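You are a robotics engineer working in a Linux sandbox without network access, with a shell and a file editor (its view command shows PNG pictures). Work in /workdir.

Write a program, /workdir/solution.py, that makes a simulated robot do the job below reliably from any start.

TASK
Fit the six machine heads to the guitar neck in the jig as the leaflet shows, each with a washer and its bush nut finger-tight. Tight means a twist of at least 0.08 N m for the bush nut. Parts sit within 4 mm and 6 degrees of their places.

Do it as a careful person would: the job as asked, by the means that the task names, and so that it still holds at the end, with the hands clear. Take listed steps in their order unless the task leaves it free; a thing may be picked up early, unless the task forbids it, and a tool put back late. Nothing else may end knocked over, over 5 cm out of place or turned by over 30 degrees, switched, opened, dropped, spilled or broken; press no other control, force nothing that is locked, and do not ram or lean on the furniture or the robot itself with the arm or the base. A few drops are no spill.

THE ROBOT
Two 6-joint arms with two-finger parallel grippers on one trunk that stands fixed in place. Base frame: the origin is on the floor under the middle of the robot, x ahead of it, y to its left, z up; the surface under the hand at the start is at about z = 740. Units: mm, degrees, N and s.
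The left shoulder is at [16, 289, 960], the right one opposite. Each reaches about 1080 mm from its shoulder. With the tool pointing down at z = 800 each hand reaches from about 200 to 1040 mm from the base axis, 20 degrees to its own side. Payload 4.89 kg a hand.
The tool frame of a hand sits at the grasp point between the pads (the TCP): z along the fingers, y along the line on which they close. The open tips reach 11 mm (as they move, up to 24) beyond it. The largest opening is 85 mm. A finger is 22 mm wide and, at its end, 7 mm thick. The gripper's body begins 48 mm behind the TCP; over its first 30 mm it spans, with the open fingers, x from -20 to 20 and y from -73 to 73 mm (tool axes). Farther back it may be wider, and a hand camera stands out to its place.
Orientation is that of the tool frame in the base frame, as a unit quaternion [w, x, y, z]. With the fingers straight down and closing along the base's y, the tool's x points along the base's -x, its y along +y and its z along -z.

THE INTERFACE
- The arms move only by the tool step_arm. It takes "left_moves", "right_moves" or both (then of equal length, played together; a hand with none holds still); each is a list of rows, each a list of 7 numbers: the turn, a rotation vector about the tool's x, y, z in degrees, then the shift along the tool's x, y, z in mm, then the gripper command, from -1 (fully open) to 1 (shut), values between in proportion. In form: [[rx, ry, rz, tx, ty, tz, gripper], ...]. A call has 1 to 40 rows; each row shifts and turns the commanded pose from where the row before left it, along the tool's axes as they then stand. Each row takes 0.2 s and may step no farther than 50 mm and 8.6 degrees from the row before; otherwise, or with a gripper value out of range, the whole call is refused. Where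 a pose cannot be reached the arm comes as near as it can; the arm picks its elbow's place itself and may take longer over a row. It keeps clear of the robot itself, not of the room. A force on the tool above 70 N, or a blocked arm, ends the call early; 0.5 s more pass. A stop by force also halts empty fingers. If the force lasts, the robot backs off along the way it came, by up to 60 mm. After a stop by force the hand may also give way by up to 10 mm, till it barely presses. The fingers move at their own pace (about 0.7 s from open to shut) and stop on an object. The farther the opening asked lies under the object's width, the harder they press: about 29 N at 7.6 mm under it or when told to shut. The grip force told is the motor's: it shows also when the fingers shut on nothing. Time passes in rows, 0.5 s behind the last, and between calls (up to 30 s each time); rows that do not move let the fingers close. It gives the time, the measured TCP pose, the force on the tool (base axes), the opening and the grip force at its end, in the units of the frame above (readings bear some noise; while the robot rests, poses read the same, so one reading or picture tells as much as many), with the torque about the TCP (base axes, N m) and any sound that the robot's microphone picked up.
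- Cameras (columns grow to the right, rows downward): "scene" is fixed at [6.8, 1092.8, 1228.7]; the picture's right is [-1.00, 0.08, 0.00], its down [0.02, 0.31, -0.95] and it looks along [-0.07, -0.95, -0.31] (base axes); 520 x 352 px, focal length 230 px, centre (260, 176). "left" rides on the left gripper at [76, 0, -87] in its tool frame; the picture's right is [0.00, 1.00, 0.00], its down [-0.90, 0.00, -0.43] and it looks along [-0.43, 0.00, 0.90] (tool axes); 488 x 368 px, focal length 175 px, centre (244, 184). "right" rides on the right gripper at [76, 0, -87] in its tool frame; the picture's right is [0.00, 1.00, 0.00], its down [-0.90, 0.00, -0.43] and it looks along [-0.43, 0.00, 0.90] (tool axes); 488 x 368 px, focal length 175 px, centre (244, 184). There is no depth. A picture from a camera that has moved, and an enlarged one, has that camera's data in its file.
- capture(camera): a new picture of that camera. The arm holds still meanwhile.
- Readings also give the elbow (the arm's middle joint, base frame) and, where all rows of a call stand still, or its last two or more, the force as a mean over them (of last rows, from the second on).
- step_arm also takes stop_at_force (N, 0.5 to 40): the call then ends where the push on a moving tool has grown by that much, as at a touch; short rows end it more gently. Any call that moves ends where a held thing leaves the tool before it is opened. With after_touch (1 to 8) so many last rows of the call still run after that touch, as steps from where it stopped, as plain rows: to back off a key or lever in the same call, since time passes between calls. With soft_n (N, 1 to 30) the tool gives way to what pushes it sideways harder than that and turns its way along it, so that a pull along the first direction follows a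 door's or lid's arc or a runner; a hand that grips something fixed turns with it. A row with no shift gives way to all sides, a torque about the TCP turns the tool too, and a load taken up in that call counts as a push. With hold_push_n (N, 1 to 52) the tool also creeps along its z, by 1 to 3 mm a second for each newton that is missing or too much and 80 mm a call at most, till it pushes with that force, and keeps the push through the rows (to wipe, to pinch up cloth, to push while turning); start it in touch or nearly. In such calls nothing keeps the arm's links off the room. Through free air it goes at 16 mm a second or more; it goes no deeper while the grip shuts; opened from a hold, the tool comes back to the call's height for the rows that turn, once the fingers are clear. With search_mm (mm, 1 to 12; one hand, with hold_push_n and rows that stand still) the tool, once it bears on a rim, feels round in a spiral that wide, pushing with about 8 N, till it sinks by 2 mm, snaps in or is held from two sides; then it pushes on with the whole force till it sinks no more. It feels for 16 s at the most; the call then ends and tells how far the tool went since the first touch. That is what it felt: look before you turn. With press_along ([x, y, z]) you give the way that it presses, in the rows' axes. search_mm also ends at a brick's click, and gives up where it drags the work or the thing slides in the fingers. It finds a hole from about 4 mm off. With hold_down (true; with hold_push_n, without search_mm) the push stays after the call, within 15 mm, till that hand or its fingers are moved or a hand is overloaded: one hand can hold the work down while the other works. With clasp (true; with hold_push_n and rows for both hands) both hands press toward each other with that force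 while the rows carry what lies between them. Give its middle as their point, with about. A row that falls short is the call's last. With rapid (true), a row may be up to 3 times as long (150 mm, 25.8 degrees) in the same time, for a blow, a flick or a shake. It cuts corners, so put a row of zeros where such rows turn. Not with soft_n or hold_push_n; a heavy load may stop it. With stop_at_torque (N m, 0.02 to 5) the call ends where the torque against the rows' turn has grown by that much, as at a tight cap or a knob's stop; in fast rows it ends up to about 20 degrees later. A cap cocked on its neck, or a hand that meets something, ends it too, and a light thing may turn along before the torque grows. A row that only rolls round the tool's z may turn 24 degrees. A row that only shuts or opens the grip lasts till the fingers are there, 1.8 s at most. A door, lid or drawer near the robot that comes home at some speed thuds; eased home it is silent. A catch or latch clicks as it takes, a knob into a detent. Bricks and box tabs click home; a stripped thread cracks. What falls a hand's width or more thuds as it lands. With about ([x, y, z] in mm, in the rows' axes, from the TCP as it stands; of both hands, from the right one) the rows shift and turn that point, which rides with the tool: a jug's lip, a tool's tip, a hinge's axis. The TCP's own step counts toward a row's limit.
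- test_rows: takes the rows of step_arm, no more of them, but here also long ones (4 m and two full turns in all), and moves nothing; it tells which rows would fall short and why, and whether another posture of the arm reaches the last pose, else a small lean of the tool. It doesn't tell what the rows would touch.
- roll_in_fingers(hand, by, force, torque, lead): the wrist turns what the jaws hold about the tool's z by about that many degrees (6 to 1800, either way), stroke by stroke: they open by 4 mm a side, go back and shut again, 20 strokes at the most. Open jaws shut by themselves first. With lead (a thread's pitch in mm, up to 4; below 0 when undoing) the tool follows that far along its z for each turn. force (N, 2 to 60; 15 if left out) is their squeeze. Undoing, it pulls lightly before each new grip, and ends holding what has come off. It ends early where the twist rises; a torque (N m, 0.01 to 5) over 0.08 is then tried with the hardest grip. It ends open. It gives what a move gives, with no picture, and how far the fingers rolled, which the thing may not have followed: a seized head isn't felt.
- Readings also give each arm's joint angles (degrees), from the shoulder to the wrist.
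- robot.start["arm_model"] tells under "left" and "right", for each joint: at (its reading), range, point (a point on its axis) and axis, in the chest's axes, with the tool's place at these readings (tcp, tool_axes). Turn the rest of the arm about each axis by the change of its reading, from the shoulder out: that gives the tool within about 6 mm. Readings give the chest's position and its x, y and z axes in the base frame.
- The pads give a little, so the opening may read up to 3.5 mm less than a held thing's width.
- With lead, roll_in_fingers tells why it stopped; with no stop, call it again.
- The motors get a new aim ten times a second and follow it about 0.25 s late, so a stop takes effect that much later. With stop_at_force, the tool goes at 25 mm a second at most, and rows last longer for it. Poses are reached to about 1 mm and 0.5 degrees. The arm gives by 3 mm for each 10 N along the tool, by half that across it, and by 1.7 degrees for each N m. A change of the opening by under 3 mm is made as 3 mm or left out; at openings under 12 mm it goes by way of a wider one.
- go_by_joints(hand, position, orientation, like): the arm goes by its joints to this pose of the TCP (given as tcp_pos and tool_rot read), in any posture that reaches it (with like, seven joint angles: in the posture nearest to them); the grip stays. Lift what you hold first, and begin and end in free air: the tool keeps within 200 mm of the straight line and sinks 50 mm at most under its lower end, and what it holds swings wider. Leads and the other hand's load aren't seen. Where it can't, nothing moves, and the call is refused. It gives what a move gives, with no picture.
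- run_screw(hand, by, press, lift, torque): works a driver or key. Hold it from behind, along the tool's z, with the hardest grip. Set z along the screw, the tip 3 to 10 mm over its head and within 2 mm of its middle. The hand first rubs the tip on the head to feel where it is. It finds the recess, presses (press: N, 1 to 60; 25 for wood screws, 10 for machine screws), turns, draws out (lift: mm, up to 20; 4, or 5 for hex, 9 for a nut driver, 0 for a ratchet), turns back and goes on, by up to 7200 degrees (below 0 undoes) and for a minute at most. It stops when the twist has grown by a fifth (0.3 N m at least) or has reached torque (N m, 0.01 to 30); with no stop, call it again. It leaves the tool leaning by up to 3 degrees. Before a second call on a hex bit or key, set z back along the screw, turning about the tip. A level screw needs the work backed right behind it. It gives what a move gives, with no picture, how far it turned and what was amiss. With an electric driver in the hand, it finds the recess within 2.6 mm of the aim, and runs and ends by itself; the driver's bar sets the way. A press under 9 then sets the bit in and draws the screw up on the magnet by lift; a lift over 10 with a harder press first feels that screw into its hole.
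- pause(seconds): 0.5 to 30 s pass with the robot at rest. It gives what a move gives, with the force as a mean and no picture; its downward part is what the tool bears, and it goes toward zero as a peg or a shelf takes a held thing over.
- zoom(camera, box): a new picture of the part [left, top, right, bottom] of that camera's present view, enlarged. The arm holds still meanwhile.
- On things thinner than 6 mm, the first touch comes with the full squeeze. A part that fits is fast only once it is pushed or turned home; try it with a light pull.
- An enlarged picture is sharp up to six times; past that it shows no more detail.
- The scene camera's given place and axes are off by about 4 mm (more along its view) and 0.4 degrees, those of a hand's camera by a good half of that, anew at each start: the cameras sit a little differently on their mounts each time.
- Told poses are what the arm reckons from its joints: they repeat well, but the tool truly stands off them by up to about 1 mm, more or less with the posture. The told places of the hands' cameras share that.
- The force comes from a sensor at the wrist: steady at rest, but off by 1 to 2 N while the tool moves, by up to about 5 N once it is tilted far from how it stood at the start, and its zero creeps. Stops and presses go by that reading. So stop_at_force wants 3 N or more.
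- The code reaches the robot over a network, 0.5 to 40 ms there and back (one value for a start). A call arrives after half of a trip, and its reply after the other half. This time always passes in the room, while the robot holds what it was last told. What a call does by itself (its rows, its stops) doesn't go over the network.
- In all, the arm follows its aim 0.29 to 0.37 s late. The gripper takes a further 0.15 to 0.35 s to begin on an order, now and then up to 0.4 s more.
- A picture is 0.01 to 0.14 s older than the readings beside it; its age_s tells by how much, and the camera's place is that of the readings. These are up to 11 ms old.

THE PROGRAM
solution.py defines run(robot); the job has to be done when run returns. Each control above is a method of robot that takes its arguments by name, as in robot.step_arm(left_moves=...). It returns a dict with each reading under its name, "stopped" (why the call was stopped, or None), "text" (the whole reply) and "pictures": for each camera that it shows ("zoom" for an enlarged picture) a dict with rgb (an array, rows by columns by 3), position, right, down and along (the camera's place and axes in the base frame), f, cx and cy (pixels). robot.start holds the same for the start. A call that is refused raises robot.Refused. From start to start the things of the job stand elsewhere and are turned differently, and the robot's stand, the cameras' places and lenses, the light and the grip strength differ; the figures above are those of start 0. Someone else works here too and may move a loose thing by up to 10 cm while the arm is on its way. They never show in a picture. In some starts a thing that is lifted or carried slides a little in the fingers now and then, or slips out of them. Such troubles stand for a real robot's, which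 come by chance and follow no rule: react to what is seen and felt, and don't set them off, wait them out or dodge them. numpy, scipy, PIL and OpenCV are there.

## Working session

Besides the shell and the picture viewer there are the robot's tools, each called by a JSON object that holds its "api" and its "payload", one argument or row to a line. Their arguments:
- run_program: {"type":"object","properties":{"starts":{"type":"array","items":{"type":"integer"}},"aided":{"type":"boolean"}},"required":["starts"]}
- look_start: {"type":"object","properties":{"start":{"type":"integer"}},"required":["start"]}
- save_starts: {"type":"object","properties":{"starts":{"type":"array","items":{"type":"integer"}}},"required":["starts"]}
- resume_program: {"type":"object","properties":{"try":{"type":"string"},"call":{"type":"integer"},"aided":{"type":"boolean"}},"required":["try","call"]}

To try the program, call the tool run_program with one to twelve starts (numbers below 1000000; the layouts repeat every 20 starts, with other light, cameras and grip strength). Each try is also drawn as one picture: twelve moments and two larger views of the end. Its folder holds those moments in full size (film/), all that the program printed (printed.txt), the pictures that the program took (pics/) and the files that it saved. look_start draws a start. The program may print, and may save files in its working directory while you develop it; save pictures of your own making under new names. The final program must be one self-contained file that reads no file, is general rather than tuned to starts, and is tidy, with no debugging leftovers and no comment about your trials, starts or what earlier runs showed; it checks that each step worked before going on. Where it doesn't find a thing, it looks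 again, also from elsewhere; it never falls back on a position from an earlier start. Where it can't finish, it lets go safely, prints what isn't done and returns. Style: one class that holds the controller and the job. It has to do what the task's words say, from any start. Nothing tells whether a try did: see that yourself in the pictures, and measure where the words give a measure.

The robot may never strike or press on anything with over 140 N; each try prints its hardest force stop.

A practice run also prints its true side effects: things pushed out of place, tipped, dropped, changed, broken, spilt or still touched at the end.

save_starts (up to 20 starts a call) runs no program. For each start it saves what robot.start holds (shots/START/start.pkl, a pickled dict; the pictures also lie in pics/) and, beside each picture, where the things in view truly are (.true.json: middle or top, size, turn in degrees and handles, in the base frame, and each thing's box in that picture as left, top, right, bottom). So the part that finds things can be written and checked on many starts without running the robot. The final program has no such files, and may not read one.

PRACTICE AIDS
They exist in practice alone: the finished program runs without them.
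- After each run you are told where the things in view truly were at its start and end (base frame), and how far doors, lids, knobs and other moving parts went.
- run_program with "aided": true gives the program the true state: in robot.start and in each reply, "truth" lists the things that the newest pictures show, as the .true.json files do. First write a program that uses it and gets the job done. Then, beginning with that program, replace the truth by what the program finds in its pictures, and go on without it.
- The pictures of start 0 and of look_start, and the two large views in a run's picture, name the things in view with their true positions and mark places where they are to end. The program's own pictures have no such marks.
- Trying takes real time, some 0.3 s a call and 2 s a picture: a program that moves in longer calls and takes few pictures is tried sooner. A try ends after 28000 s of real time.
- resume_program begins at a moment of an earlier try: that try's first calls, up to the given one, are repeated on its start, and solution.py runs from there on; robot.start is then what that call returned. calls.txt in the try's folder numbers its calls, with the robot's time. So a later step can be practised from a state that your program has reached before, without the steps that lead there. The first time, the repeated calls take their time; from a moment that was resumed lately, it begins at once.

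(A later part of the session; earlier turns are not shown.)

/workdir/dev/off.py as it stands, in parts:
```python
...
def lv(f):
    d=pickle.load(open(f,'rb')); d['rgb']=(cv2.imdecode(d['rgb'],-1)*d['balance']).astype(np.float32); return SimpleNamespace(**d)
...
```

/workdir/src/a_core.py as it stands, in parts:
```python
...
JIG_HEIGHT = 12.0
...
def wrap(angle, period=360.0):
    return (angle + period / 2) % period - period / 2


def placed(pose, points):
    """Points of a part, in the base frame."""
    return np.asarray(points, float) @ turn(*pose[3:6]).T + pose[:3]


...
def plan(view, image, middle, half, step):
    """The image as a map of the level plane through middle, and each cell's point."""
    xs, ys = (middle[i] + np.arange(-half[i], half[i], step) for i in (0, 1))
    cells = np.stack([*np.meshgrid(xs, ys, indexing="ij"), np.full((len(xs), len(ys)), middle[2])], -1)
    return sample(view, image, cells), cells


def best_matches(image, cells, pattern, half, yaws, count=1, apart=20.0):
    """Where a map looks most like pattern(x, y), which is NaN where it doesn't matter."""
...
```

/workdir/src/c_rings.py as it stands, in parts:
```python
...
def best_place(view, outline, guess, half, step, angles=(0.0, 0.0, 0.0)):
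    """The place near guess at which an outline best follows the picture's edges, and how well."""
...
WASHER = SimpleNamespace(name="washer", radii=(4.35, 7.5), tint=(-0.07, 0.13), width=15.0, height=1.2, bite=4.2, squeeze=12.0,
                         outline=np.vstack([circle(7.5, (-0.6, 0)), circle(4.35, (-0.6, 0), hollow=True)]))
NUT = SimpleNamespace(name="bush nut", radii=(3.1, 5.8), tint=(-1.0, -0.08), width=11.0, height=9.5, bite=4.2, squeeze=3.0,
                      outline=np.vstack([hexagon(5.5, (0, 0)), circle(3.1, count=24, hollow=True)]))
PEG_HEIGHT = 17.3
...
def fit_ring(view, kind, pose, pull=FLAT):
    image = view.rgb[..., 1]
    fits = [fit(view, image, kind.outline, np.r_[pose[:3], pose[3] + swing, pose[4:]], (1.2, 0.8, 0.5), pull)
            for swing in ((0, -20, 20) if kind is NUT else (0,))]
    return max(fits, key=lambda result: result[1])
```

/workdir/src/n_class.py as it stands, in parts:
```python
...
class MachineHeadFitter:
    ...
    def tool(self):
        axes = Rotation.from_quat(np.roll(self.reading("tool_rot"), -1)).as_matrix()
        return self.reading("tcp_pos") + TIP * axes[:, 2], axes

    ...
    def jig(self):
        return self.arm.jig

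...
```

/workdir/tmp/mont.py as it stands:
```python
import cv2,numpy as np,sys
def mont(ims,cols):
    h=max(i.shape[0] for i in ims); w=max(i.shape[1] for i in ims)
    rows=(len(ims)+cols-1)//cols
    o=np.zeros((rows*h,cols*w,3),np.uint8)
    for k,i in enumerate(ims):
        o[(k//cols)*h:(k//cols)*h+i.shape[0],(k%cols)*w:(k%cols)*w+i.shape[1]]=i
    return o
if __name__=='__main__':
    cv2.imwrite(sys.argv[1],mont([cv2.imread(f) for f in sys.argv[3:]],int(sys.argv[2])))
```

```bash
cd /workdir && cat > tmp/r1.py <<'EOF'
exec(open('/workdir/dev/off.py').read())
def ring_pattern(radii):
    def p(x,y):
        r=np.hypot(x,y)
        return np.where(r<10.5,(r>radii[0])&(r<radii[1]),np.nan)
    return p
import time
for f in sorted(glob.glob('runs/02*/v*_survey_rings.pkl'))+sorted(glob.glob('runs/01[2-4]*/v*_survey_rings.pkl')):
    v=lv(f)
    spot=placed(v.jig,(-135,-10,PEG_HEIGHT-JIG_HEIGHT))
    flat,cells=plan(v,np.log(v.rgb[...,0]+20),spot,(100,220),0.8)
    print(f)
    for kind in (WASHER,NUT):
        out=best_matches(flat,cells,ring_pattern(kind.radii),(11,11),[0],10,12)
        print('  ',kind.name[:4],' '.join('%.2f(%d,%d)'%(s,*(p-v.jig)[:2]) for s,p in out))
EOF
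python3 tmp/r1.py | cut -c1-200 | head -90
```

```text
runs/020_start1/v136_survey_rings.pkl
   wash 0.87(-143,-8) 0.85(-147,-92) 0.84(-145,-49) 0.83(-141,34) 0.83(-139,75) 0.83(-138,118) 0.48(-56,-37) 0.48(-107,32) 0.47(-109,-9) 0.46(-106,74)
   bush 0.86(-113,-93) 0.86(-109,-9) 0.85(-107,32) 0.85(-111,-51) 0.84(-106,74) 0.82(-103,116) 0.49(-56,53) 0.47(-56,9) 0.46(-57,-39) 0.41(-143,-8)
runs/020_start1/v200_survey_rings.pkl
   wash 0.86(-141,34) 0.84(-139,75) 0.79(-137,118) 0.48(-103,117) 0.47(-107,32) 0.47(-105,74) 0.46(-109,-9) 0.46(-111,-51) 0.45(-113,-93) 0.44(-55,-37)
   bush 0.86(-113,-93) 0.86(-109,-9) 0.85(-107,32) 0.85(-111,-51) 0.83(-103,116) 0.83(-105,74) 0.49(-55,-40) 0.48(-55,2) 0.46(-55,46) 0.40(-141,33)
runs/020_start1/v207_survey_rings.pkl
   wash 0.85(-141,34) 0.84(-139,75) 0.83(-138,118) 0.48(-111,-52) 0.47(-56,-37) 0.47(-105,74) 0.47(-109,-9) 0.46(-107,32) 0.46(-103,117) 0.46(-113,-93)
   bush 0.86(-113,-93) 0.86(-109,-9) 0.85(-107,32) 0.84(-111,-51) 0.83(-106,74) 0.83(-103,116) 0.46(-56,2) 0.46(-56,-40) 0.46(-55,53) 0.39(-139,75)
runs/020_start1/v214_survey_rings.pkl
   wash 0.84(-141,33) 0.83(-139,75) 0.81(-138,118) 0.48(-111,-52) 0.47(-55,6) 0.47(-109,-9) 0.47(-103,117) 0.46(-105,74) 0.46(-55,50) 0.45(-107,32)
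   bush 0.87(-109,-9) 0.86(-107,32) 0.85(-113,-93) 0.83(-111,-52) 0.83(-105,74) 0.83(-103,116) 0.49(-56,-40) 0.47(-55,53) 0.46(-56,9) 0.41(-139,74)
runs/020_start1/v221_survey_rings.pkl
   wash 0.86(-141,34) 0.83(-139,75) 0.81(-138,118) 0.48(-55,-37) 0.47(-103,117) 0.46(-55,6) 0.46(-107,32) 0.46(-111,-51) 0.45(-105,74) 0.45(-55,50)
   bush 0.87(-109,-9) 0.86(-107,32) 0.85(-113,-93) 0.85(-111,-51) 0.84(-103,116) 0.82(-105,74) 0.48(-55,53) 0.48(-56,9) 0.47(-56,-39) 0.40(-139,75)
runs/020_start2/v129_survey_rings.pkl
   wash 0.88(-154,40) 0.86(-156,-1) 0.85(-158,-43) 0.84(-160,-84) 0.82(-151,82) 0.82(-149,124) 0.48(-55,-38) 0.47(-115,123) 0.47(-118,81) 0.46(-126,-87)
   bush 0.86(-122,-3) 0.86(-126,-87) 0.86(-124,-44) 0.85(-119,39) 0.85(-118,80) 0.83(-115,123) 0.50(-55,52) 0.48(-55,-39) 0.48(-55,2) 0.39(-151,82)
runs/020_start2/v237_survey_rings.pkl
   wash 0.47(-55,-38) 0.47(-118,80) 0.46(-55,5) 0.46(-124,-45) 0.46(-115,123) 0.46(-55,49) 0.45(-126,-87) 0.44(-120,39) 0.43(-122,-3) 0.27(-58,-219)
   bush 0.88(-122,-3) 0.87(-126,-87) 0.86(-124,-45) 0.84(-118,80) 0.84(-119,39) 0.83(-115,122) 0.49(-55,-39) 0.48(-55,8) 0.48(-55,52) 0.33(-52,-16)
runs/020_start4/v131_survey_rings.pkl
   wash 0.87(-145,22) 0.86(-151,-61) 0.85(-155,-102) 0.84(-148,-18) 0.83(-142,64) 0.79(-158,-145) 0.49(-56,-37) 0.47(-56,6) 0.46(-108,62) 0.46(-111,20)
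   bush 0.87(-118,-63) 0.87(-111,20) 0.87(-115,-21) 0.86(-108,62) 0.85(-121,-105) 0.84(-124,-147) 0.48(-56,52) 0.48(-57,3) 0.46(-56,-33) 0.40(-143,64)
runs/020_start4/v247_survey_rings.pkl
   wash 0.48(-56,-37) 0.46(-115,-21) 0.46(-107,62) 0.46(-118,-64) 0.45(-121,-106) 0.45(-124,-148) 0.45(-55,50) 0.44(-111,20) 0.43(-56,6) 0.31(-59,-14)
   bush 0.86(-115,-21) 0.86(-118,-63) 0.86(-111,20) 0.85(-108,62) 0.84(-121,-105) 0.84(-124,-147) 0.49(-56,2) 0.48(-56,52) 0.48(-56,-39) 0.34(-60,-15)
runs/020_start5/v133_survey_rings.pkl
   wash 0.85(-152,13) 0.84(-154,-70) 0.83(-155,-112) 0.82(-153,-28) 0.81(-150,97) 0.80(-150,55) 0.50(-119,-29) 0.50(-117,55) 0.50(-115,96) 0.50(-118,12)
   bush 0.83(-119,-29) 0.83(-117,54) 0.82(-122,-113) 0.82(-118,12) 0.82(-121,-71) 0.81(-116,96) 0.49(-55,52) 0.49(-55,9) 0.47(-55,-40) 0.44(-150,97)
runs/020_start5/v245_survey_rings.pkl
   wash 0.49(-117,55) 0.49(-122,-113) 0.48(-115,96) 0.48(-118,12) 0.48(-121,-72) 0.48(-55,-36) 0.47(-119,-29) 0.46(-55,7) 0.46(-55,50) 0.26(-51,-14)
   bush 0.84(-119,-29) 0.83(-118,12) 0.83(-117,54) 0.82(-122,-113) 0.82(-121,-71) 0.82(-116,96) 0.49(-55,9) 0.48(-55,52) 0.48(-55,-38) 0.36(-54,-15)
runs/020_start5/v435_survey_rings.pkl
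   wash 0.50(-115,96) 0.46(-54,-36) 0.45(-55,7) 0.44(-55,51) 0.28(-58,28) 0.26(-58,-225) 0.25(-202,1) 0.25(-181,-22) 0.25(-58,-213) 0.25(-58,-167)
   bush 0.82(-115,96) 0.48(-55,53) 0.48(-55,9) 0.47(-54,-39) 0.33(-52,78) 0.31(-52,-14) 0.31(-60,29) 0.30(-96,-40) 0.29(-59,-219) 0.27(-59,-169)
runs/020_start5/v444_survey_rings.pkl
   wash 0.48(-115,96) 0.44(-55,51) 0.44(-54,-36) 0.44(-55,8) 0.28(-58,28) 0.28(-58,-225) 0.25(-52,-13) 0.25(-58,-213) 0.25(-202,2) 0.25(-50,77)
   bush 0.82(-115,96) 0.49(-55,10) 0.48(-56,53) 0.46(-55,-40) 0.33(-53,-14) 0.32(-60,30) 0.31(-95,-36) 0.29(-60,-217) 0.27(-52,78) 0.27(-60,-183)
runs/020_start5/v453_survey_rings.pkl
   wash 0.51(-115,96) 0.48(-55,-37) 0.45(-55,7) 0.42(-55,50) 0.29(-58,28) 0.26(-58,-219) 0.26(-58,-13) 0.26(-58,78) 0.25(-182,-25) 0.24(-58,-169)
   bush 0.80(-116,95) 0.47(-56,52) 0.47(-55,10) 0.47(-55,-35) 0.31(-60,29) 0.29(-59,-219) 0.29(-60,-13) 0.28(-96,-41) 0.28(-183,-107) 0.27(-60,-171)
runs/020_start5/v462_survey_rings.pkl
   wash 0.49(-115,96) 0.46(-54,-37) 0.46(-55,50) 0.46(-55,7) 0.27(-58,-225) 0.26(-58,29) 0.26(-58,-213) 0.25(-208,7) 0.25(-181,-108) 0.25(-182,-62)
   bush 0.81(-115,96) 0.48(-55,10) 0.48(-55,-39) 0.47(-55,52) 0.36(-52,78) 0.31(-52,-14) 0.31(-60,30) 0.29(-59,-220) 0.29(-96,-41) 0.28(-206,8)
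runs/020_start6/v131_survey_rings.pkl
   wash 0.84(-129,-110) 0.84(-128,57) 0.84(-128,15) 0.84(-129,-68) 0.83(-128,-26) 0.81(-127,99) 0.48(-55,-37) 0.47(-95,-26) 0.47(-95,15) 0.47(-55,6)
   bush 0.85(-95,-26) 0.85(-95,-69) 0.84(-94,57) 0.83(-94,98) 0.83(-95,-110) 0.83(-95,14) 0.49(-55,53) 0.48(-55,-39) 0.46(-56,9) 0.41(-129,-26)
runs/020_start6/v231_survey_rings.pkl
   wash 0.84(-127,98) 0.48(-55,-37) 0.47(-55,50) 0.46(-95,-111) 0.46(-94,57) 0.46(-95,-26) 0.46(-95,-69) 0.45(-94,14) 0.45(-94,99) 0.45(-55,6)
   bush 0.86(-95,-69) 0.85(-94,14) 0.85(-95,-26) 0.85(-94,57) 0.84(-95,-110) 0.83(-94,98) 0.49(-55,52) 0.48(-55,-39) 0.48(-55,9) 0.40(-127,98)
runs/020_start6/v238_survey_rings.pkl
   wash 0.82(-127,99) 0.48(-95,-26) 0.47(-95,-111) 0.46(-95,-69) 0.46(-94,15) 0.46(-94,57) 0.46(-55,50) 0.46(-55,-37) 0.45(-93,99) 0.45(-55,6)
   bush 0.86(-95,-69) 0.85(-94,57) 0.84(-94,14) 0.84(-95,-26) 0.84(-95,-110) 0.81(-94,99) 0.50(-55,-39) 0.48(-55,53) 0.47(-55,9) 0.41(-127,98)
runs/020_start6/v245_survey_rings.pkl
   wash 0.82(-127,98) 0.48(-55,-37) 0.47(-95,-26) 0.47(-55,6) 0.46(-95,-111) 0.46(-95,15) 0.45(-94,57) 0.45(-95,-69) 0.45(-94,99) 0.44(-55,50)
   bush 0.86(-95,-69) 0.85(-95,-26) 0.85(-94,57) 0.84(-95,14) 0.83(-94,98) 0.82(-95,-110) 0.49(-55,53) 0.48(-56,9) 0.48(-55,-39) 0.40(-127,98)
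runs/020_start6/v252_survey_rings.pkl
   wash 0.81(-127,98) 0.49(-55,-37) 0.48(-55,6) 0.47(-95,14) 0.47(-95,-111) 0.47(-95,-26) 0.46(-94,57) 0.46(-94,99) 0.46(-95,-69) 0.46(-55,50)
   bush 0.86(-95,-26) 0.86(-95,-69) 0.85(-94,57) 0.84(-95,14) 0.83(-94,98) 0.82(-95,-110) 0.49(-55,-39) 0.49(-55,52) 0.47(-55,9) 0.41(-127,98)
runs/020_start7/v148_survey_rings.pkl
   wash 0.83(-143,11) 0.80(-143,-72) 0.79(-143,-114) 0.79(-143,54) 0.79(-143,-29) 0.75(-143,95) 0.52(-109,-29) 0.52(-109,11) 0.51(-109,-72) 0.51(-110,96)
   bush 0.82(-109,-72) 0.81(-109,11) 0.81(-109,54) 0.81(-109,-29) 0.81(-109,-114) 0.79(-110,95) 0.48(-56,9) 0.47(-56,-40) 0.46(-56,53) 0.42(-143,11)
runs/020_start7/v262_survey_rings.pkl
   wash 0.51(-109,54) 0.51(-109,11) 0.50(-109,95) 0.50(-109,-30) 0.50(-109,-114) 0.49(-109,-72) 0.48(-56,-37) 0.46(-56,6) 0.44(-56,50) 0.31(-59,28)
   bush 0.83(-109,11) 0.83(-109,-72) 0.82(-109,-114) 0.82(-109,-30) 0.81(-110,95) 0.80(-109,54) 0.49(-56,-40) 0.48(-56,52) 0.47(-56,8) 0.33(-54,-15)
runs/020_start7/v450_survey_rings.pkl
   wash 0.52(-109,96) 0.45(-55,51) 0.45(-55,-37) 0.44(-55,7) 0.28(-59,29) 0.27(-59,-14) 0.27(-59,-217) 0.27(-59,78) 0.24(-59,-183) 0.24(-59,-203)
   bush 0.80(-109,96) 0.51(-55,10) 0.49(-55,-40) 0.48(-55,54) 0.31(-209,-21) 0.31(-52,78) 0.31(-52,-15) 0.30(-61,-219) 0.29(-60,30) 0.28(-183,177)
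runs/020_start7/v459_survey_rings.pkl
   wash 0.52(-110,96) 0.47(-56,-37) 0.46(-56,7) 0.44(-55,51) 0.27(-59,-215) 0.26(-59,27) 0.26(-59,-13) 0.25(-183,175) 0.25(-59,-203) 0.24(-59,-173)
   bush 0.79(-110,96) 0.49(-56,10) 0.47(-56,-39) 0.46(-55,54) 0.36(-53,-14) 0.34(-53,78) 0.32(-210,-21) 0.30(-183,177) 0.29(-61,-219) 0.29(-60,30)
runs/020_start7/v468_survey_rings.pkl
   wash 0.51(-109,96) 0.46(-55,50) 0.45(-55,-37) 0.44(-55,7) 0.27(-59,27) 0.26(-59,-217) 0.26(-59,78) 0.25(-59,-14) 0.24(-59,-185) 0.24(-59,-197)
   bush 0.80(-109,96) 0.49(-55,53) 0.49(-56,10) 0.49(-55,-40) 0.32(-52,-16) 0.31(-209,-21) 0.30(-60,30) 0.29(-60,-219) 0.29(-55,78) 0.28(-183,177)
runs/020_start7/v477_survey_rings.pkl
   wash 0.53(-109,96) 0.46(-55,7) 0.46(-55,-37) 0.44(-55,51) 0.28(-59,29) 0.27(-59,-218) 0.27(-182,176) 0.25(-59,78) 0.25(-59,-202) 0.25(-59,-13)
   bush 0.78(-109,95) 0.48(-56,-39) 0.48(-56,10) 0.45(-55,54) 0.37(-52,78) 0.33(-53,-15) 0.32(-209,-23) 0.31(-60,30) 0.31(-183,177) 0.29(-83,-98)
runs/012_start0/v136_survey_rings.pkl
   wash 0.90(-154,29) 0.89(-154,-11) 0.87(-154,71) 0.86(-154,-53) 0.84(-154,-94) 0.81(-154,-137) 0.48(-56,-38) 0.48(-56,5) 0.45(-56,49) 0.43(-120,-138)
   bush 0.88(-121,-11) 0.87(-121,29) 0.86(-120,-53) 0.86(-121,71) 0.85(-120,-95) 0.85(-120,-137) 0.49(-57,-40) 0.47(-57,8) 0.47(-56,52) 0.41(-154,70)
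runs/012_start0/v138_survey_rings.pkl
   wash 0.90(-154,29) 0.88(-154,-11) 0.85(-154,-95) 0.85(-154,-53) 0.84(-154,71) 0.81(-154,-137) 0.48(-56,-38) 0.45(-56,6) 0.42(-121,-54) 0.42(-121,-11)
   bush 0.88(-120,-11) 0.87(-120,-53) 0.86(-120,29) 0.86(-120,-95) 0.85(-120,-137) 0.83(-121,72) 0.49(-56,-40) 0.48(-56,9) 0.44(-56,45) 0.42(-154,71)
runs/012_start15/v132_survey_rings.pkl
   wash 0.88(-149,-19) 0.88(-160,-102) 0.88(-143,21) 0.87(-154,-60) 0.83(-132,104) 0.83(-138,63) 0.47(-55,-37) 0.46(-55,5) 0.46(-115,-23) 0.46(-104,59)
   bush 0.87(-121,-65) 0.87(-110,17) 0.86(-126,-106) 0.86(-104,58) 0.86(-115,-24) 0.84(-98,100) 0.49(-55,8) 0.48(-55,-39) 0.47(-55,51) 0.43(-138,62)
runs/012_start15/v134_survey_rings.pkl
   wash 0.88(-160,-102) 0.87(-154,-60) 0.87(-149,-19) 0.86(-143,21) 0.84(-138,63) 0.82(-132,104) 0.48(-55,-37) 0.46(-55,5) 0.46(-98,101) 0.46(-115,-23)
   bush 0.88(-121,-65) 0.86(-104,58) 0.86(-110,17) 0.86(-115,-23) 0.86(-126,-106) 0.84(-98,100) 0.49(-55,52) 0.48(-55,-39) 0.47(-55,9) 0.42(-132,104)
```

```bash
cd /workdir && cat > tmp/r2.py <<'EOF'
exec(open('/workdir/dev/off.py').read())
def ring_pattern(radii):
    def p(x,y):
        r=np.hypot(x,y)
        return np.where(r<10.5,(r>radii[0])&(r<radii[1]),np.nan)
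    return p
for f in sorted(glob.glob('runs/02*/v*_pick_ring.pkl')):
    v=lv(f)
    spot=np.r_[v.tool[0][:2],v.jig[2]+PEG_HEIGHT-JIG_HEIGHT]
    flat,cells=plan(v,np.log(v.rgb[...,0]+20),spot,(24,24),0.4)
    res=[(best_matches(flat,cells,ring_pattern(kind.radii),(11,11),[0],1,12)[0],kind) for kind in (WASHER,NUT)]
    (s,p),kind=max(res,key=lambda r:r[0][0])
    ring,met=fit_ring(v,kind,p)
    if kind is NUT:
        (place,score),yaw=max(((best_place(v,NUT.outline,p[:3],(1,1,0),0.3,(yaw,0,0)),yaw) for yaw in range(-30,30,4)),key=lambda r:r[0][1])
    else:
        place,score=best_place(v,kind.outline,p[:3],(1,1,0),0.3);yaw=0
    print(f[9:-14],kind.name[:4],'%.2f %.2f'%(res[0][0][0],res[1][0][0]),(p-spot.tolist().__add__([0,0,0]))[:2].round(1),'fit',(ring-p)[:2].round(2),'%.2f'%met,round(wrap(ring[3],60)),'| bp',(place-p[:3])[:2].round(2),'%.2f'%score,yaw)
EOF
python3 tmp/r2.py | cut -c1-200
```

```text
start1/v138 wash 0.93 0.38 [-0.  -0.8] fit [ 0.15 -0.08] 0.99 14 | bp [ 0.   -0.08] 0.99 0
start1/v157 wash 0.89 0.39 [-0.4 -0. ] fit [-0.03  0.17] 1.00 8 | bp [-0.15  0.15] 0.99 0
start1/v177 wash 0.92 0.39 [0.8 0.4] fit [ 0.02 -0.04] 1.00 5 | bp [-0.15  0.  ] 0.99 0
start1/v195 bush 0.40 0.74 [-0.   0.8] fit [-0.   -0.11] 1.00 -3 | bp [-0.07 -0.07] 0.99 -2
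start1/v202 bush 0.40 0.73 [ 0.4 -0.4] fit [0.1  0.17] 1.00 -3 | bp [0.07 0.15] 0.99 -2
start1/v209 bush 0.40 0.73 [-0.  -1.2] fit [-0.03 -0.11] 1.00 -3 | bp [-0.07 -0.07] 0.99 -2
start1/v216 bush 0.40 0.75 [-0.  -1.2] fit [-0.01  0.02] 1.00 -3 | bp [0. 0.] 0.99 -2
start1/v223 bush 0.39 0.71 [-0.4 -0.4] fit [0.24 0.19] 1.00 -3 | bp [0.23 0.15] 0.99 -2
start2/v131 wash 0.90 0.40 [0.8 0.4] fit [ 0.31 -0.17] 1.00 4 | bp [ 0.15 -0.15] 0.99 0
start2/v147 wash 0.91 0.39 [ 0.8 -0.4] fit [0.2  0.15] 1.00 7 | bp [0.07 0.15] 0.99 0
start2/v165 wash 0.91 0.40 [ 0.4 -0.8] fit [0.06 0.19] 0.99 8 | bp [-0.07  0.22] 0.99 0
start2/v181 wash 0.92 0.40 [-0.4  0.4] fit [ 0.29 -0.05] 0.99 10 | bp [ 0.15 -0.08] 0.99 0
start2/v199 wash 0.90 0.39 [0.8 1.2] fit [ 0.28 -0.12] 0.98 8 | bp [ 0.23 -0.08] 0.99 0
start2/v214 wash 0.89 0.40 [0.8 0.8] fit [-0.01 -0.09] 1.00 8 | bp [-0.15 -0.07] 0.99 0
start2/v239 bush 0.30 0.72 [0.8 0.4] fit [-0.06 -0.14] 1.00 -3 | bp [-0.07 -0.15] 0.99 -2
start2/v281 bush 0.30 0.70 [-0.   0.8] fit [ 0.07 -0.13] 1.00 -3 | bp [ 0.07 -0.15] 0.99 -2
start2/v324 bush 0.30 0.70 [-0.4 -0.8] fit [ 0.06 -0.17] 1.00 -3 | bp [ 0.   -0.15] 0.99 -2
start2/v362 bush 0.27 0.68 [ 0.8 -0. ] fit [0.05 0.16] 1.00 -3 | bp [0.   0.15] 0.99 -2
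start2/v426 bush 0.30 0.67 [1.2 0.8] fit [-0.06 -0.15] 1.00 -3 | bp [-0.07 -0.15] 0.99 -2
start2/v468 bush 0.31 0.67 [-0.4  0.4] fit [ 0.22 -0.15] 1.00 -3 | bp [ 0.15 -0.15] 0.98 -2
start4/v133 wash 0.90 0.37 [0.8 0.4] fit [0.22 0.18] 0.96 10 | bp [0.15 0.23] 0.99 0
start4/v152 wash 0.89 0.38 [ 0.8 -0.4] fit [0.11 0.2 ] 0.99 9 | bp [0.   0.15] 0.99 0
start4/v170 wash 0.90 0.37 [-0.  -1.2] fit [-0.05 -0.09] 1.00 14 | bp [-0.15 -0.08] 0.99 0
start4/v186 wash 0.92 0.38 [ 0.8 -0.4] fit [0.1  0.09] 1.00 12 | bp [0.   0.07] 0.99 0
start4/v202 wash 0.92 0.39 [-0.  -0.4] fit [0.04 0.09] 0.98 11 | bp [-0.07  0.07] 0.99 0
start4/v219 wash 0.89 0.38 [0.4 0.8] fit [ 0.3  -0.01] 1.00 10 | bp [0.15 0.  ] 0.99 0
start4/v249 bush 0.30 0.73 [-0.4  0.8] fit [0.07 0.1 ] 1.00 -4 | bp [0.   0.07] 0.98 -6
start4/v301 bush 0.28 0.74 [-0.   0.4] fit [ 0.04 -0.  ] 1.00 -4 | bp [0. 0.] 0.98 -6
start4/v342 bush 0.29 0.71 [0.8 0.4] fit [0.03 0.16] 1.00 -5 | bp [0.   0.15] 0.98 -6
start4/v399 bush 0.29 0.71 [0.8 0.4] fit [ 0.08 -0.14] 1.00 -5 | bp [ 0.   -0.15] 0.98 -6
start4/v442 bush 0.30 0.72 [-0.4 -0. ] fit [0.13 0.13] 1.00 -5 | bp [0.07 0.07] 0.98 -6
start4/v488 bush 0.31 0.70 [-0.   0.4] fit [-0.02  0.05] 1.00 -4 | bp [-0.07  0.07] 0.98 -6
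start5/v135 wash 0.90 0.38 [ 0.8 -0.4] fit [0.33 0.09] 1.00 11 | bp [0.15 0.08] 0.99 0
start5/v153 wash 0.90 0.38 [-0.  -0.4] fit [0.27 0.03] 1.00 3 | bp [0.15 0.08] 0.99 0
start5/v171 wash 0.89 0.37 [-0.   0.8] fit [0.15 0.12] 1.00 13 | bp [0.   0.15] 0.99 0
start5/v186 wash 0.88 0.35 [ 0.4 -0. ] fit [ 0.07 -0.2 ] 1.00 6 | bp [-0.07 -0.22] 0.99 0
start5/v202 wash 0.88 0.37 [-0.8  0.8] fit [ 0.28 -0.16] 1.00 12 | bp [ 0.15 -0.15] 0.99 0
start5/v219 wash 0.86 0.39 [0.4 1.6] fit [-0.05 -0.14] 1.00 13 | bp [-0.15 -0.15] 0.99 0
start5/v247 bush 0.33 0.70 [-0.4  0.4] fit [ 0.22 -0.07] 1.00 -2 | bp [ 0.15 -0.08] 0.99 -2
start5/v284 bush 0.28 0.69 [-0.4  0.8] fit [0.17 0.08] 1.00 -2 | bp [0.15 0.08] 0.99 -2
start5/v319 bush 0.29 0.67 [-0.8  1.6] fit [-0.11  0.11] 1.00 -2 | bp [-0.15  0.08] 0.99 -2
start5/v352 bush 0.29 0.66 [0.4 0.4] fit [-0.04  0.08] 1.00 -2 | bp [-0.07  0.08] 0.99 -2
start5/v393 bush 0.29 0.64 [0.8 0.8] fit [-0.08  0.14] 1.00 -2 | bp [-0.15  0.15] 0.99 -2
start5/v428 bush 0.35 0.54 [ -2. -24.] fit [-0.17  0.89] 0.33 24 | bp [0.45 0.97] 0.34 -18
start5/v437 bush 0.36 0.55 [ -2. -24.] fit [0.07 0.58] 0.28 23 | bp [0.45 0.3 ] 0.27 -18
start5/v446 bush 0.36 0.54 [ -2.4 -24. ] fit [0.18 0.47] 0.29 -14 | bp [0.6  0.53] 0.27 -18
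start5/v455 bush 0.36 0.57 [ -2. -24.] fit [-0.06  0.42] 0.35 -15 | bp [0.38 0.38] 0.34 -18
start5/v464 bush 0.37 0.53 [ -2.4 -24. ] fit [-0.04  0.52] 0.28 -10 | bp [0.53 0.38] 0.25 -18
start6/v133 wash 0.90 0.39 [0.4 0.4] fit [ 0.15 -0.16] 1.00 8 | bp [ 0.   -0.15] 0.99 0
start6/v155 wash 0.91 0.39 [-0. -0.] fit [ 0.11 -0.03] 0.96 3 | bp [0. 0.] 0.99 0
start6/v171 wash 0.93 0.39 [-0.   0.8] fit [ 0.14 -0.  ] 1.00 -3 | bp [0. 0.] 0.99 0
start6/v189 wash 0.88 0.40 [0.8 0.4] fit [ 0.35 -0.18] 0.99 11 | bp [ 0.22 -0.15] 0.99 0
start6/v207 wash 0.90 0.39 [ 0.4 -0.4] fit [0.37 0.03] 0.52 -15 | bp [0.15 0.07] 0.99 0
start6/v226 bush 0.39 0.74 [-1.2 -1.6] fit [0.14 0.08] 1.00 0 | bp [0.08 0.07] 0.99 -2
start6/v233 bush 0.39 0.75 [-1.2 -0.8] fit [ 0.02 -0.04] 1.00 0 | bp [ 0.   -0.07] 0.98 -2
start6/v240 bush 0.39 0.73 [-0.8 -0.4] fit [-0.12 -0.03] 1.00 0 | bp [-0.15 -0.07] 0.99 -2
start6/v247 bush 0.39 0.73 [-1.2 -1.2] fit [ 0.21 -0.05] 1.00 -1 | bp [ 0.15 -0.07] 0.98 -2
start6/v254 bush 0.38 0.72 [-0.8 -0.4] fit [-0.04  0.18] 1.00 0 | bp [-0.08  0.15] 0.99 -2
start7/v150 wash 0.93 0.38 [-0.4  0.8] fit [ 0.08 -0.08] 1.00 12 | bp [-0.07 -0.08] 0.99 0
start7/v169 wash 0.91 0.38 [ 0.4 -0. ] fit [ 0.05 -0.16] 1.00 7 | bp [-0.07 -0.15] 0.99 0
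start7/v187 wash 0.92 0.38 [-0. -0.] fit [ 0.31 -0.04] 1.00 14 | bp [ 0.15 -0.07] 0.99 0
start7/v207 wash 0.92 0.38 [-0. -0.] fit [0.2 0. ] 1.00 14 | bp [0.07 0.  ] 0.99 0
start7/v225 wash 0.93 0.39 [-0. -0.] fit [ 0.21 -0.06] 1.00 9 | bp [ 0.07 -0.08] 0.99 0
start7/v242 wash 0.91 0.37 [1.2 0.4] fit [ 0.1 -0. ] 1.00 2 | bp [0. 0.] 0.99 0
start7/v264 bush 0.33 0.73 [-0.   1.6] fit [ 0.11 -0.14] 1.00 0 | bp [ 0.08 -0.15] 0.98 2
start7/v305 bush 0.32 0.71 [0.4 2. ] fit [ 0.01 -0.08] 1.00 0 | bp [-0.08 -0.07] 0.98 2
start7/v337 bush 0.31 0.69 [0.8 1.2] fit [-0.03  0.03] 1.00 0 | bp [-0.08  0.  ] 0.98 2
start7/v376 bush 0.30 0.69 [ 1.2 -0.4] fit [0.18 0.09] 1.00 0 | bp [0.15 0.08] 0.98 -2
start7/v410 bush 0.28 0.68 [0.4 0.4] fit [0.13 0.05] 1.00 0 | bp [0.08 0.08] 0.98 2
start7/v443 bush 0.35 0.55 [ -2. -24.] fit [-0.14  0.82] 0.35 -9 | bp [0.3  0.75] 0.30 -18
start7/v452 bush 0.35 0.59 [ -1.6 -24. ] fit [0.29 0.58] 0.38 28 | bp [0.15 0.15] 0.31 -18
start7/v461 bush 0.34 0.57 [ -2. -24.] fit [0.16 0.28] 0.33 -4 | bp [-0.6   0.45] 0.24 -22
start7/v470 bush 0.34 0.57 [ -2. -24.] fit [-0.18  0.39] 0.28 1 | bp [0.75 0.  ] 0.28 -18
start7/v479 bush 0.28 0.67 [-0. -0.] fit [-0.01  0.1 ] 1.00 0 | bp [-0.08  0.07] 0.98 2
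```

```bash
cd /workdir && awk '/#34[0-9]\]/,/#39[0-9]\]/' runs/020_start4/printed.txt | cut -c1-220 | head -70; sed -n '355,400p' runs/020_start4/calls.txt | cut -c1-200
```

```text
[619.0 #340] inspect 2 [0.05 0.3  0.  ] 0.972 washer [0.45 0.38 0.  ] 0.964
[624.3 #343] align [-0.22 -0.19 -0.3 ]
[626.0 #344] gripped bush nut [428.69  92.51 756.8   -4.52  -0.     0.  ] 1.0 10.7 [ 0.11 -0.2  -3.9 ] [ 0.1  0.2 -1.5]
[629.8 #347] held [-0.3 -0.   0. ] 0.912 10.7
[629.8 #347] align [ 0.33  0.12 -0.9 ]
[630.8 #348] align [0.33 0.02 0.3 ]
[630.8 #348] trim [-0.33  0.02 -0.3 ] [-0. -1.]
[631.6 #349] trim [-0.16  0.02 -0.29] [-0.  -0.5]
[634.8 #350] nut down [ 0.    0.04 -3.7 ]
[636.0 #352] nut 2 [ 26.13 -42.51  34.95] -0.228 0.814
[639.7 #354] align [ 0.15  0.13 -0.  ]
[639.7 #354] trim [-0.04 -0.2   0.  ] [ 0.5 -0. ]
[640.6 #355] trim [-0.15 -0.08  0.1 ] [ 0.  -0.5]
   STOP step_arm stopped in row 12 (left hand): the held thing left the tool; the commanded pose is now the measured one
[692.4 #368] MISHAP screw stopped in row 12 (left hand): the held thing left the tool; the commanded pose is now the measured one [ 26.41 -42.13  30.4 ] 8.8
[700.7 #373] nut 2 [ 26.28 -42.56  31.05] 0.0 0.674
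[704.9 #375] align [ 0.16 -0.18 -0.5 ]
[704.9 #375] trim [ 0.23 -0.05  0.5 ] [0.  0.5]
[705.8 #376] trim [ 0.22 -0.07  0.5 ] [0.  0.5]
   STOP roll_in_fingers the twist at the wrist rose to the torque asked for
   TEXT roll_in_fingers fingers rolled: 79.0 | strokes: 3
[727.4 #381] nut 2 [ 26.03 -43.11  30.6 ] -0.468 0.59
[733.2 #383] inspect 3 [-0.15  0.1   0.  ] 0.962 washer [1.05 0.23 0.  ] 0.983
[738.0 #384] align [-0.11  0.23 -0.7 ]
[738.0 #384] trim [ 0.24 -0.06  0.7 ] [0.  0.5]
[738.9 #385] trim [ 0.19 -0.02  0.7 ] [0.  0.5]
[740.7 #386] sweep [ 0.06 -0.28 -0.6 ] [-0.7 -0.4  1.9]
[742.7 #387] swept [ 0.4  -0.41  0.3 ] [-0.1 -0.5  4. ] 12.4 0.0
[748.1 #390] inspect 3 [-0.1  0.   0. ] 0.973 washer [-0.9  -0.07  0.  ] 0.986
355 640.6 s step_arm
356 644.3 s step_arm
357 648.0 s step_arm
358 652.0 s step_arm
359 655.9 s step_arm
360 661.2 s step_arm
361 665.2 s step_arm
362 669.3 s step_arm
363 673.2 s step_arm
364 677.3 s step_arm
365 681.2 s step_arm
366 684.9 s step_arm
367 688.6 s step_arm
368 692.4 s step_arm
369 692.4 s capture
370 694.7 s step_arm
371 696.0 s step_arm
372 700.7 s step_arm
373 700.7 s zoom
374 702.8 s step_arm
375 704.9 s step_arm
376 705.8 s step_arm
377 706.7 s step_arm
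378 709.6 s step_arm
379 711.5 s step_arm
380 727.4 s roll_in_fingers
381 727.4 s zoom
382 733.2 s step_arm
383 733.2 s zoom
384 738.0 s step_arm
385 738.9 s step_arm
386 740.7 s step_arm
387 742.7 s step_arm
388 744.4 s step_arm
389 748.1 s step_arm
390 748.1 s zoom
391 753.5 s step_arm
392 754.4 s step_arm
393 755.3 s step_arm
394 761.0 s step_arm
395 762.8 s step_arm
396 766.7 s step_arm
397 766.7 s zoom
398 769.3 s step_arm
399 769.3 s zoom
400 771.6 s step_arm
```

```bash
cd /workdir && grep -hE "TEXT roll_in| nut [0-5] |stuck" runs/020_start[2457]/printed.txt | cut -c1-200
```

```text
[384.6 #248] nut 0 [26.48 43.32 34.8 ] -0.004 0.817
   TEXT roll_in_fingers fingers rolled: 182.0 | strokes: 4
[474.2 #268] nut 0 [26.43 43.22 30.3 ] -1.825 0.569
[524.8 #292] nut 1 [26.6   0.32 34.65] 1.12 0.827
   TEXT roll_in_fingers fingers rolled: 253.0 | strokes: 4
[616.6 #312] nut 1 [26.6   0.47 30.52] -1.201 0.586
[650.3 #338] nut 2 [ 26.27 -43.18  34.87] -0.124 0.811
   TEXT roll_in_fingers fingers rolled: 123.0 | strokes: 3
[729.3 #358] nut 2 [ 26.27 -43.78  30.52] -1.412 0.601
[767.7 #374] nut 3 [-26.12  43.38  34.5 ] 0.796 0.814
   TEXT roll_in_fingers fingers rolled: 313.0 | strokes: 4
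[853.4 #394] nut 3 [-26.02  42.88  30.38] -1.432 0.568
[912.6 #436] nut 4 [-26.1    0.13  34.95] 0.232 0.841
   TEXT roll_in_fingers fingers rolled: 123.0 | strokes: 3
[994.8 #457] nut 4 [-25.7   -0.02  30.53] -1.982 0.6
[1026.2 #477] nut 5 [-25.58 -42.87  34.95] -0.015 0.839
   TEXT roll_in_fingers fingers rolled: 123.0 | strokes: 3
[1104.8 #497] nut 5 [-25.63 -42.82  30.6 ] -3.126 0.615
[396.6 #260] nut 0 [26.02 42.99 34.73] -0.114 0.833
   TEXT roll_in_fingers fingers rolled: 168.0 | strokes: 3
[477.8 #282] nut 0 [25.97 43.24 30.68] -4.432 0.595
[520.7 #309] nut 1 [26.45 -0.01 34.72] -0.0 0.814
   TEXT roll_in_fingers fingers rolled: 169.0 | strokes: 3
[602.8 #331] nut 1 [25.85 -0.01 30.6 ] -4.022 0.625
[636.0 #352] nut 2 [ 26.13 -42.51  34.95] -0.228 0.814
[700.7 #373] nut 2 [ 26.28 -42.56  31.05] 0.0 0.674
   TEXT roll_in_fingers fingers rolled: 79.0 | strokes: 3
[727.4 #381] nut 2 [ 26.03 -43.11  30.6 ] -0.468 0.59
[783.0 #409] nut 3 [-25.83  43.51  34.95] -0.004 0.821
   TEXT roll_in_fingers fingers rolled: 129.0 | strokes: 3
[865.0 #432] nut 3 [-26.13  43.31  30.6 ] -0.057 0.62
[900.6 #452] nut 4 [-26.     0.16  35.03] -0.2 0.837
   TEXT roll_in_fingers fingers rolled: 180.0 | strokes: 4
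[1007.7 #476] nut 4 [-25.9   -0.04  30.6 ] 0.344 0.618
[1040.3 #498] nut 5 [-25.97 -42.59  34.8 ] 0.002 0.832
   TEXT roll_in_fingers fingers rolled: 180.0 | strokes: 4
[1125.7 #519] nut 5 [-25.72 -42.84  30.52] -1.833 0.602
[424.5 #256] nut 0 [26.16 43.24 34.8 ] 0.225 0.808
   TEXT roll_in_fingers fingers rolled: 176.0 | strokes: 3
[538.7 #280] nut 0 [26.31 43.09 30.6 ] 5.126 0.613
[563.6 #295] nut 1 [26.5   0.59 34.87] -0.125 0.804
   TEXT roll_in_fingers fingers rolled: 104.0 | strokes: 3
[669.5 #315] nut 1 [26.25  0.04 30.6 ] 0.078 0.592
[690.4 #328] nut 2 [ 26.34 -42.56  34.87] 0.342 0.821
   TEXT roll_in_fingers fingers rolled: 104.0 | strokes: 3
[792.0 #348] nut 2 [ 26.49 -42.61  30.6 ] -0.504 0.571
[816.6 #365] nut 3 [-26.04  43.31  34.95] 0.129 0.819
   TEXT roll_in_fingers fingers rolled: 123.0 | strokes: 3
[939.3 #389] nut 3 [-25.94  43.31  30.6 ] -1.347 0.555
[958.7 #402] nut 4 [-25.5    0.16  35.03] 0.108 0.824
   TEXT roll_in_fingers fingers rolled: 700.0 | strokes: 8
[1111.2 #420] nut 4 [-25.55  -0.29  30.68] 2.841 0.602
   TEXT roll_in_fingers fingers rolled: 286.0 | strokes: 6
[1156.1 #424] nut 4 [-25.6   -0.19  30.6 ] 4.001 0.569
[411.1 #276] nut 0 [26.11 43.2  34.8 ] -0.031 0.815
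   TEXT roll_in_fingers fingers rolled: 178.0 | strokes: 3
[497.9 #301] nut 0 [26.11 43.05 30.52] 0.524 0.585
[517.8 #314] nut 1 [25.85  0.15 34.8 ] 0.001 0.799
   TEXT roll_in_fingers fingers rolled: 182.0 | strokes: 4
[604.9 #333] nut 1 [26.15  0.1  30.37] -3.617 0.531
[624.4 #347] nut 2 [ 26.44 -42.65  34.8 ] 0.003 0.805
   TEXT roll_in_fingers fingers rolled: 182.0 | strokes: 4
[710.9 #366] nut 2 [ 26.39 -43.05  30.37] -4.739 0.528
[738.0 #386] nut 3 [-25.99  43.    34.95] -0.113 0.831
   TEXT roll_in_fingers fingers rolled: 106.0 | strokes: 3
[814.7 #406] nut 3 [-25.74  42.7   30.6 ] -2.217 0.584
[836.3 #421] nut 4 [-26.2    0.35  34.88] -0.368 0.812
   TEXT roll_in_fingers fingers rolled: 106.0 | strokes: 3
[916.5 #439] nut 4 [-25.85  -0.25  30.38] -0.183 0.598
[974.0 #487] nut 5 [-26.36 -43.05  35.03] 0.458 0.845
   TEXT roll_in_fingers fingers rolled: 79.0 | strokes: 3
[1056.2 #508] nut 5 [-26.16 -42.9   30.3 ] -0.662 0.571
```

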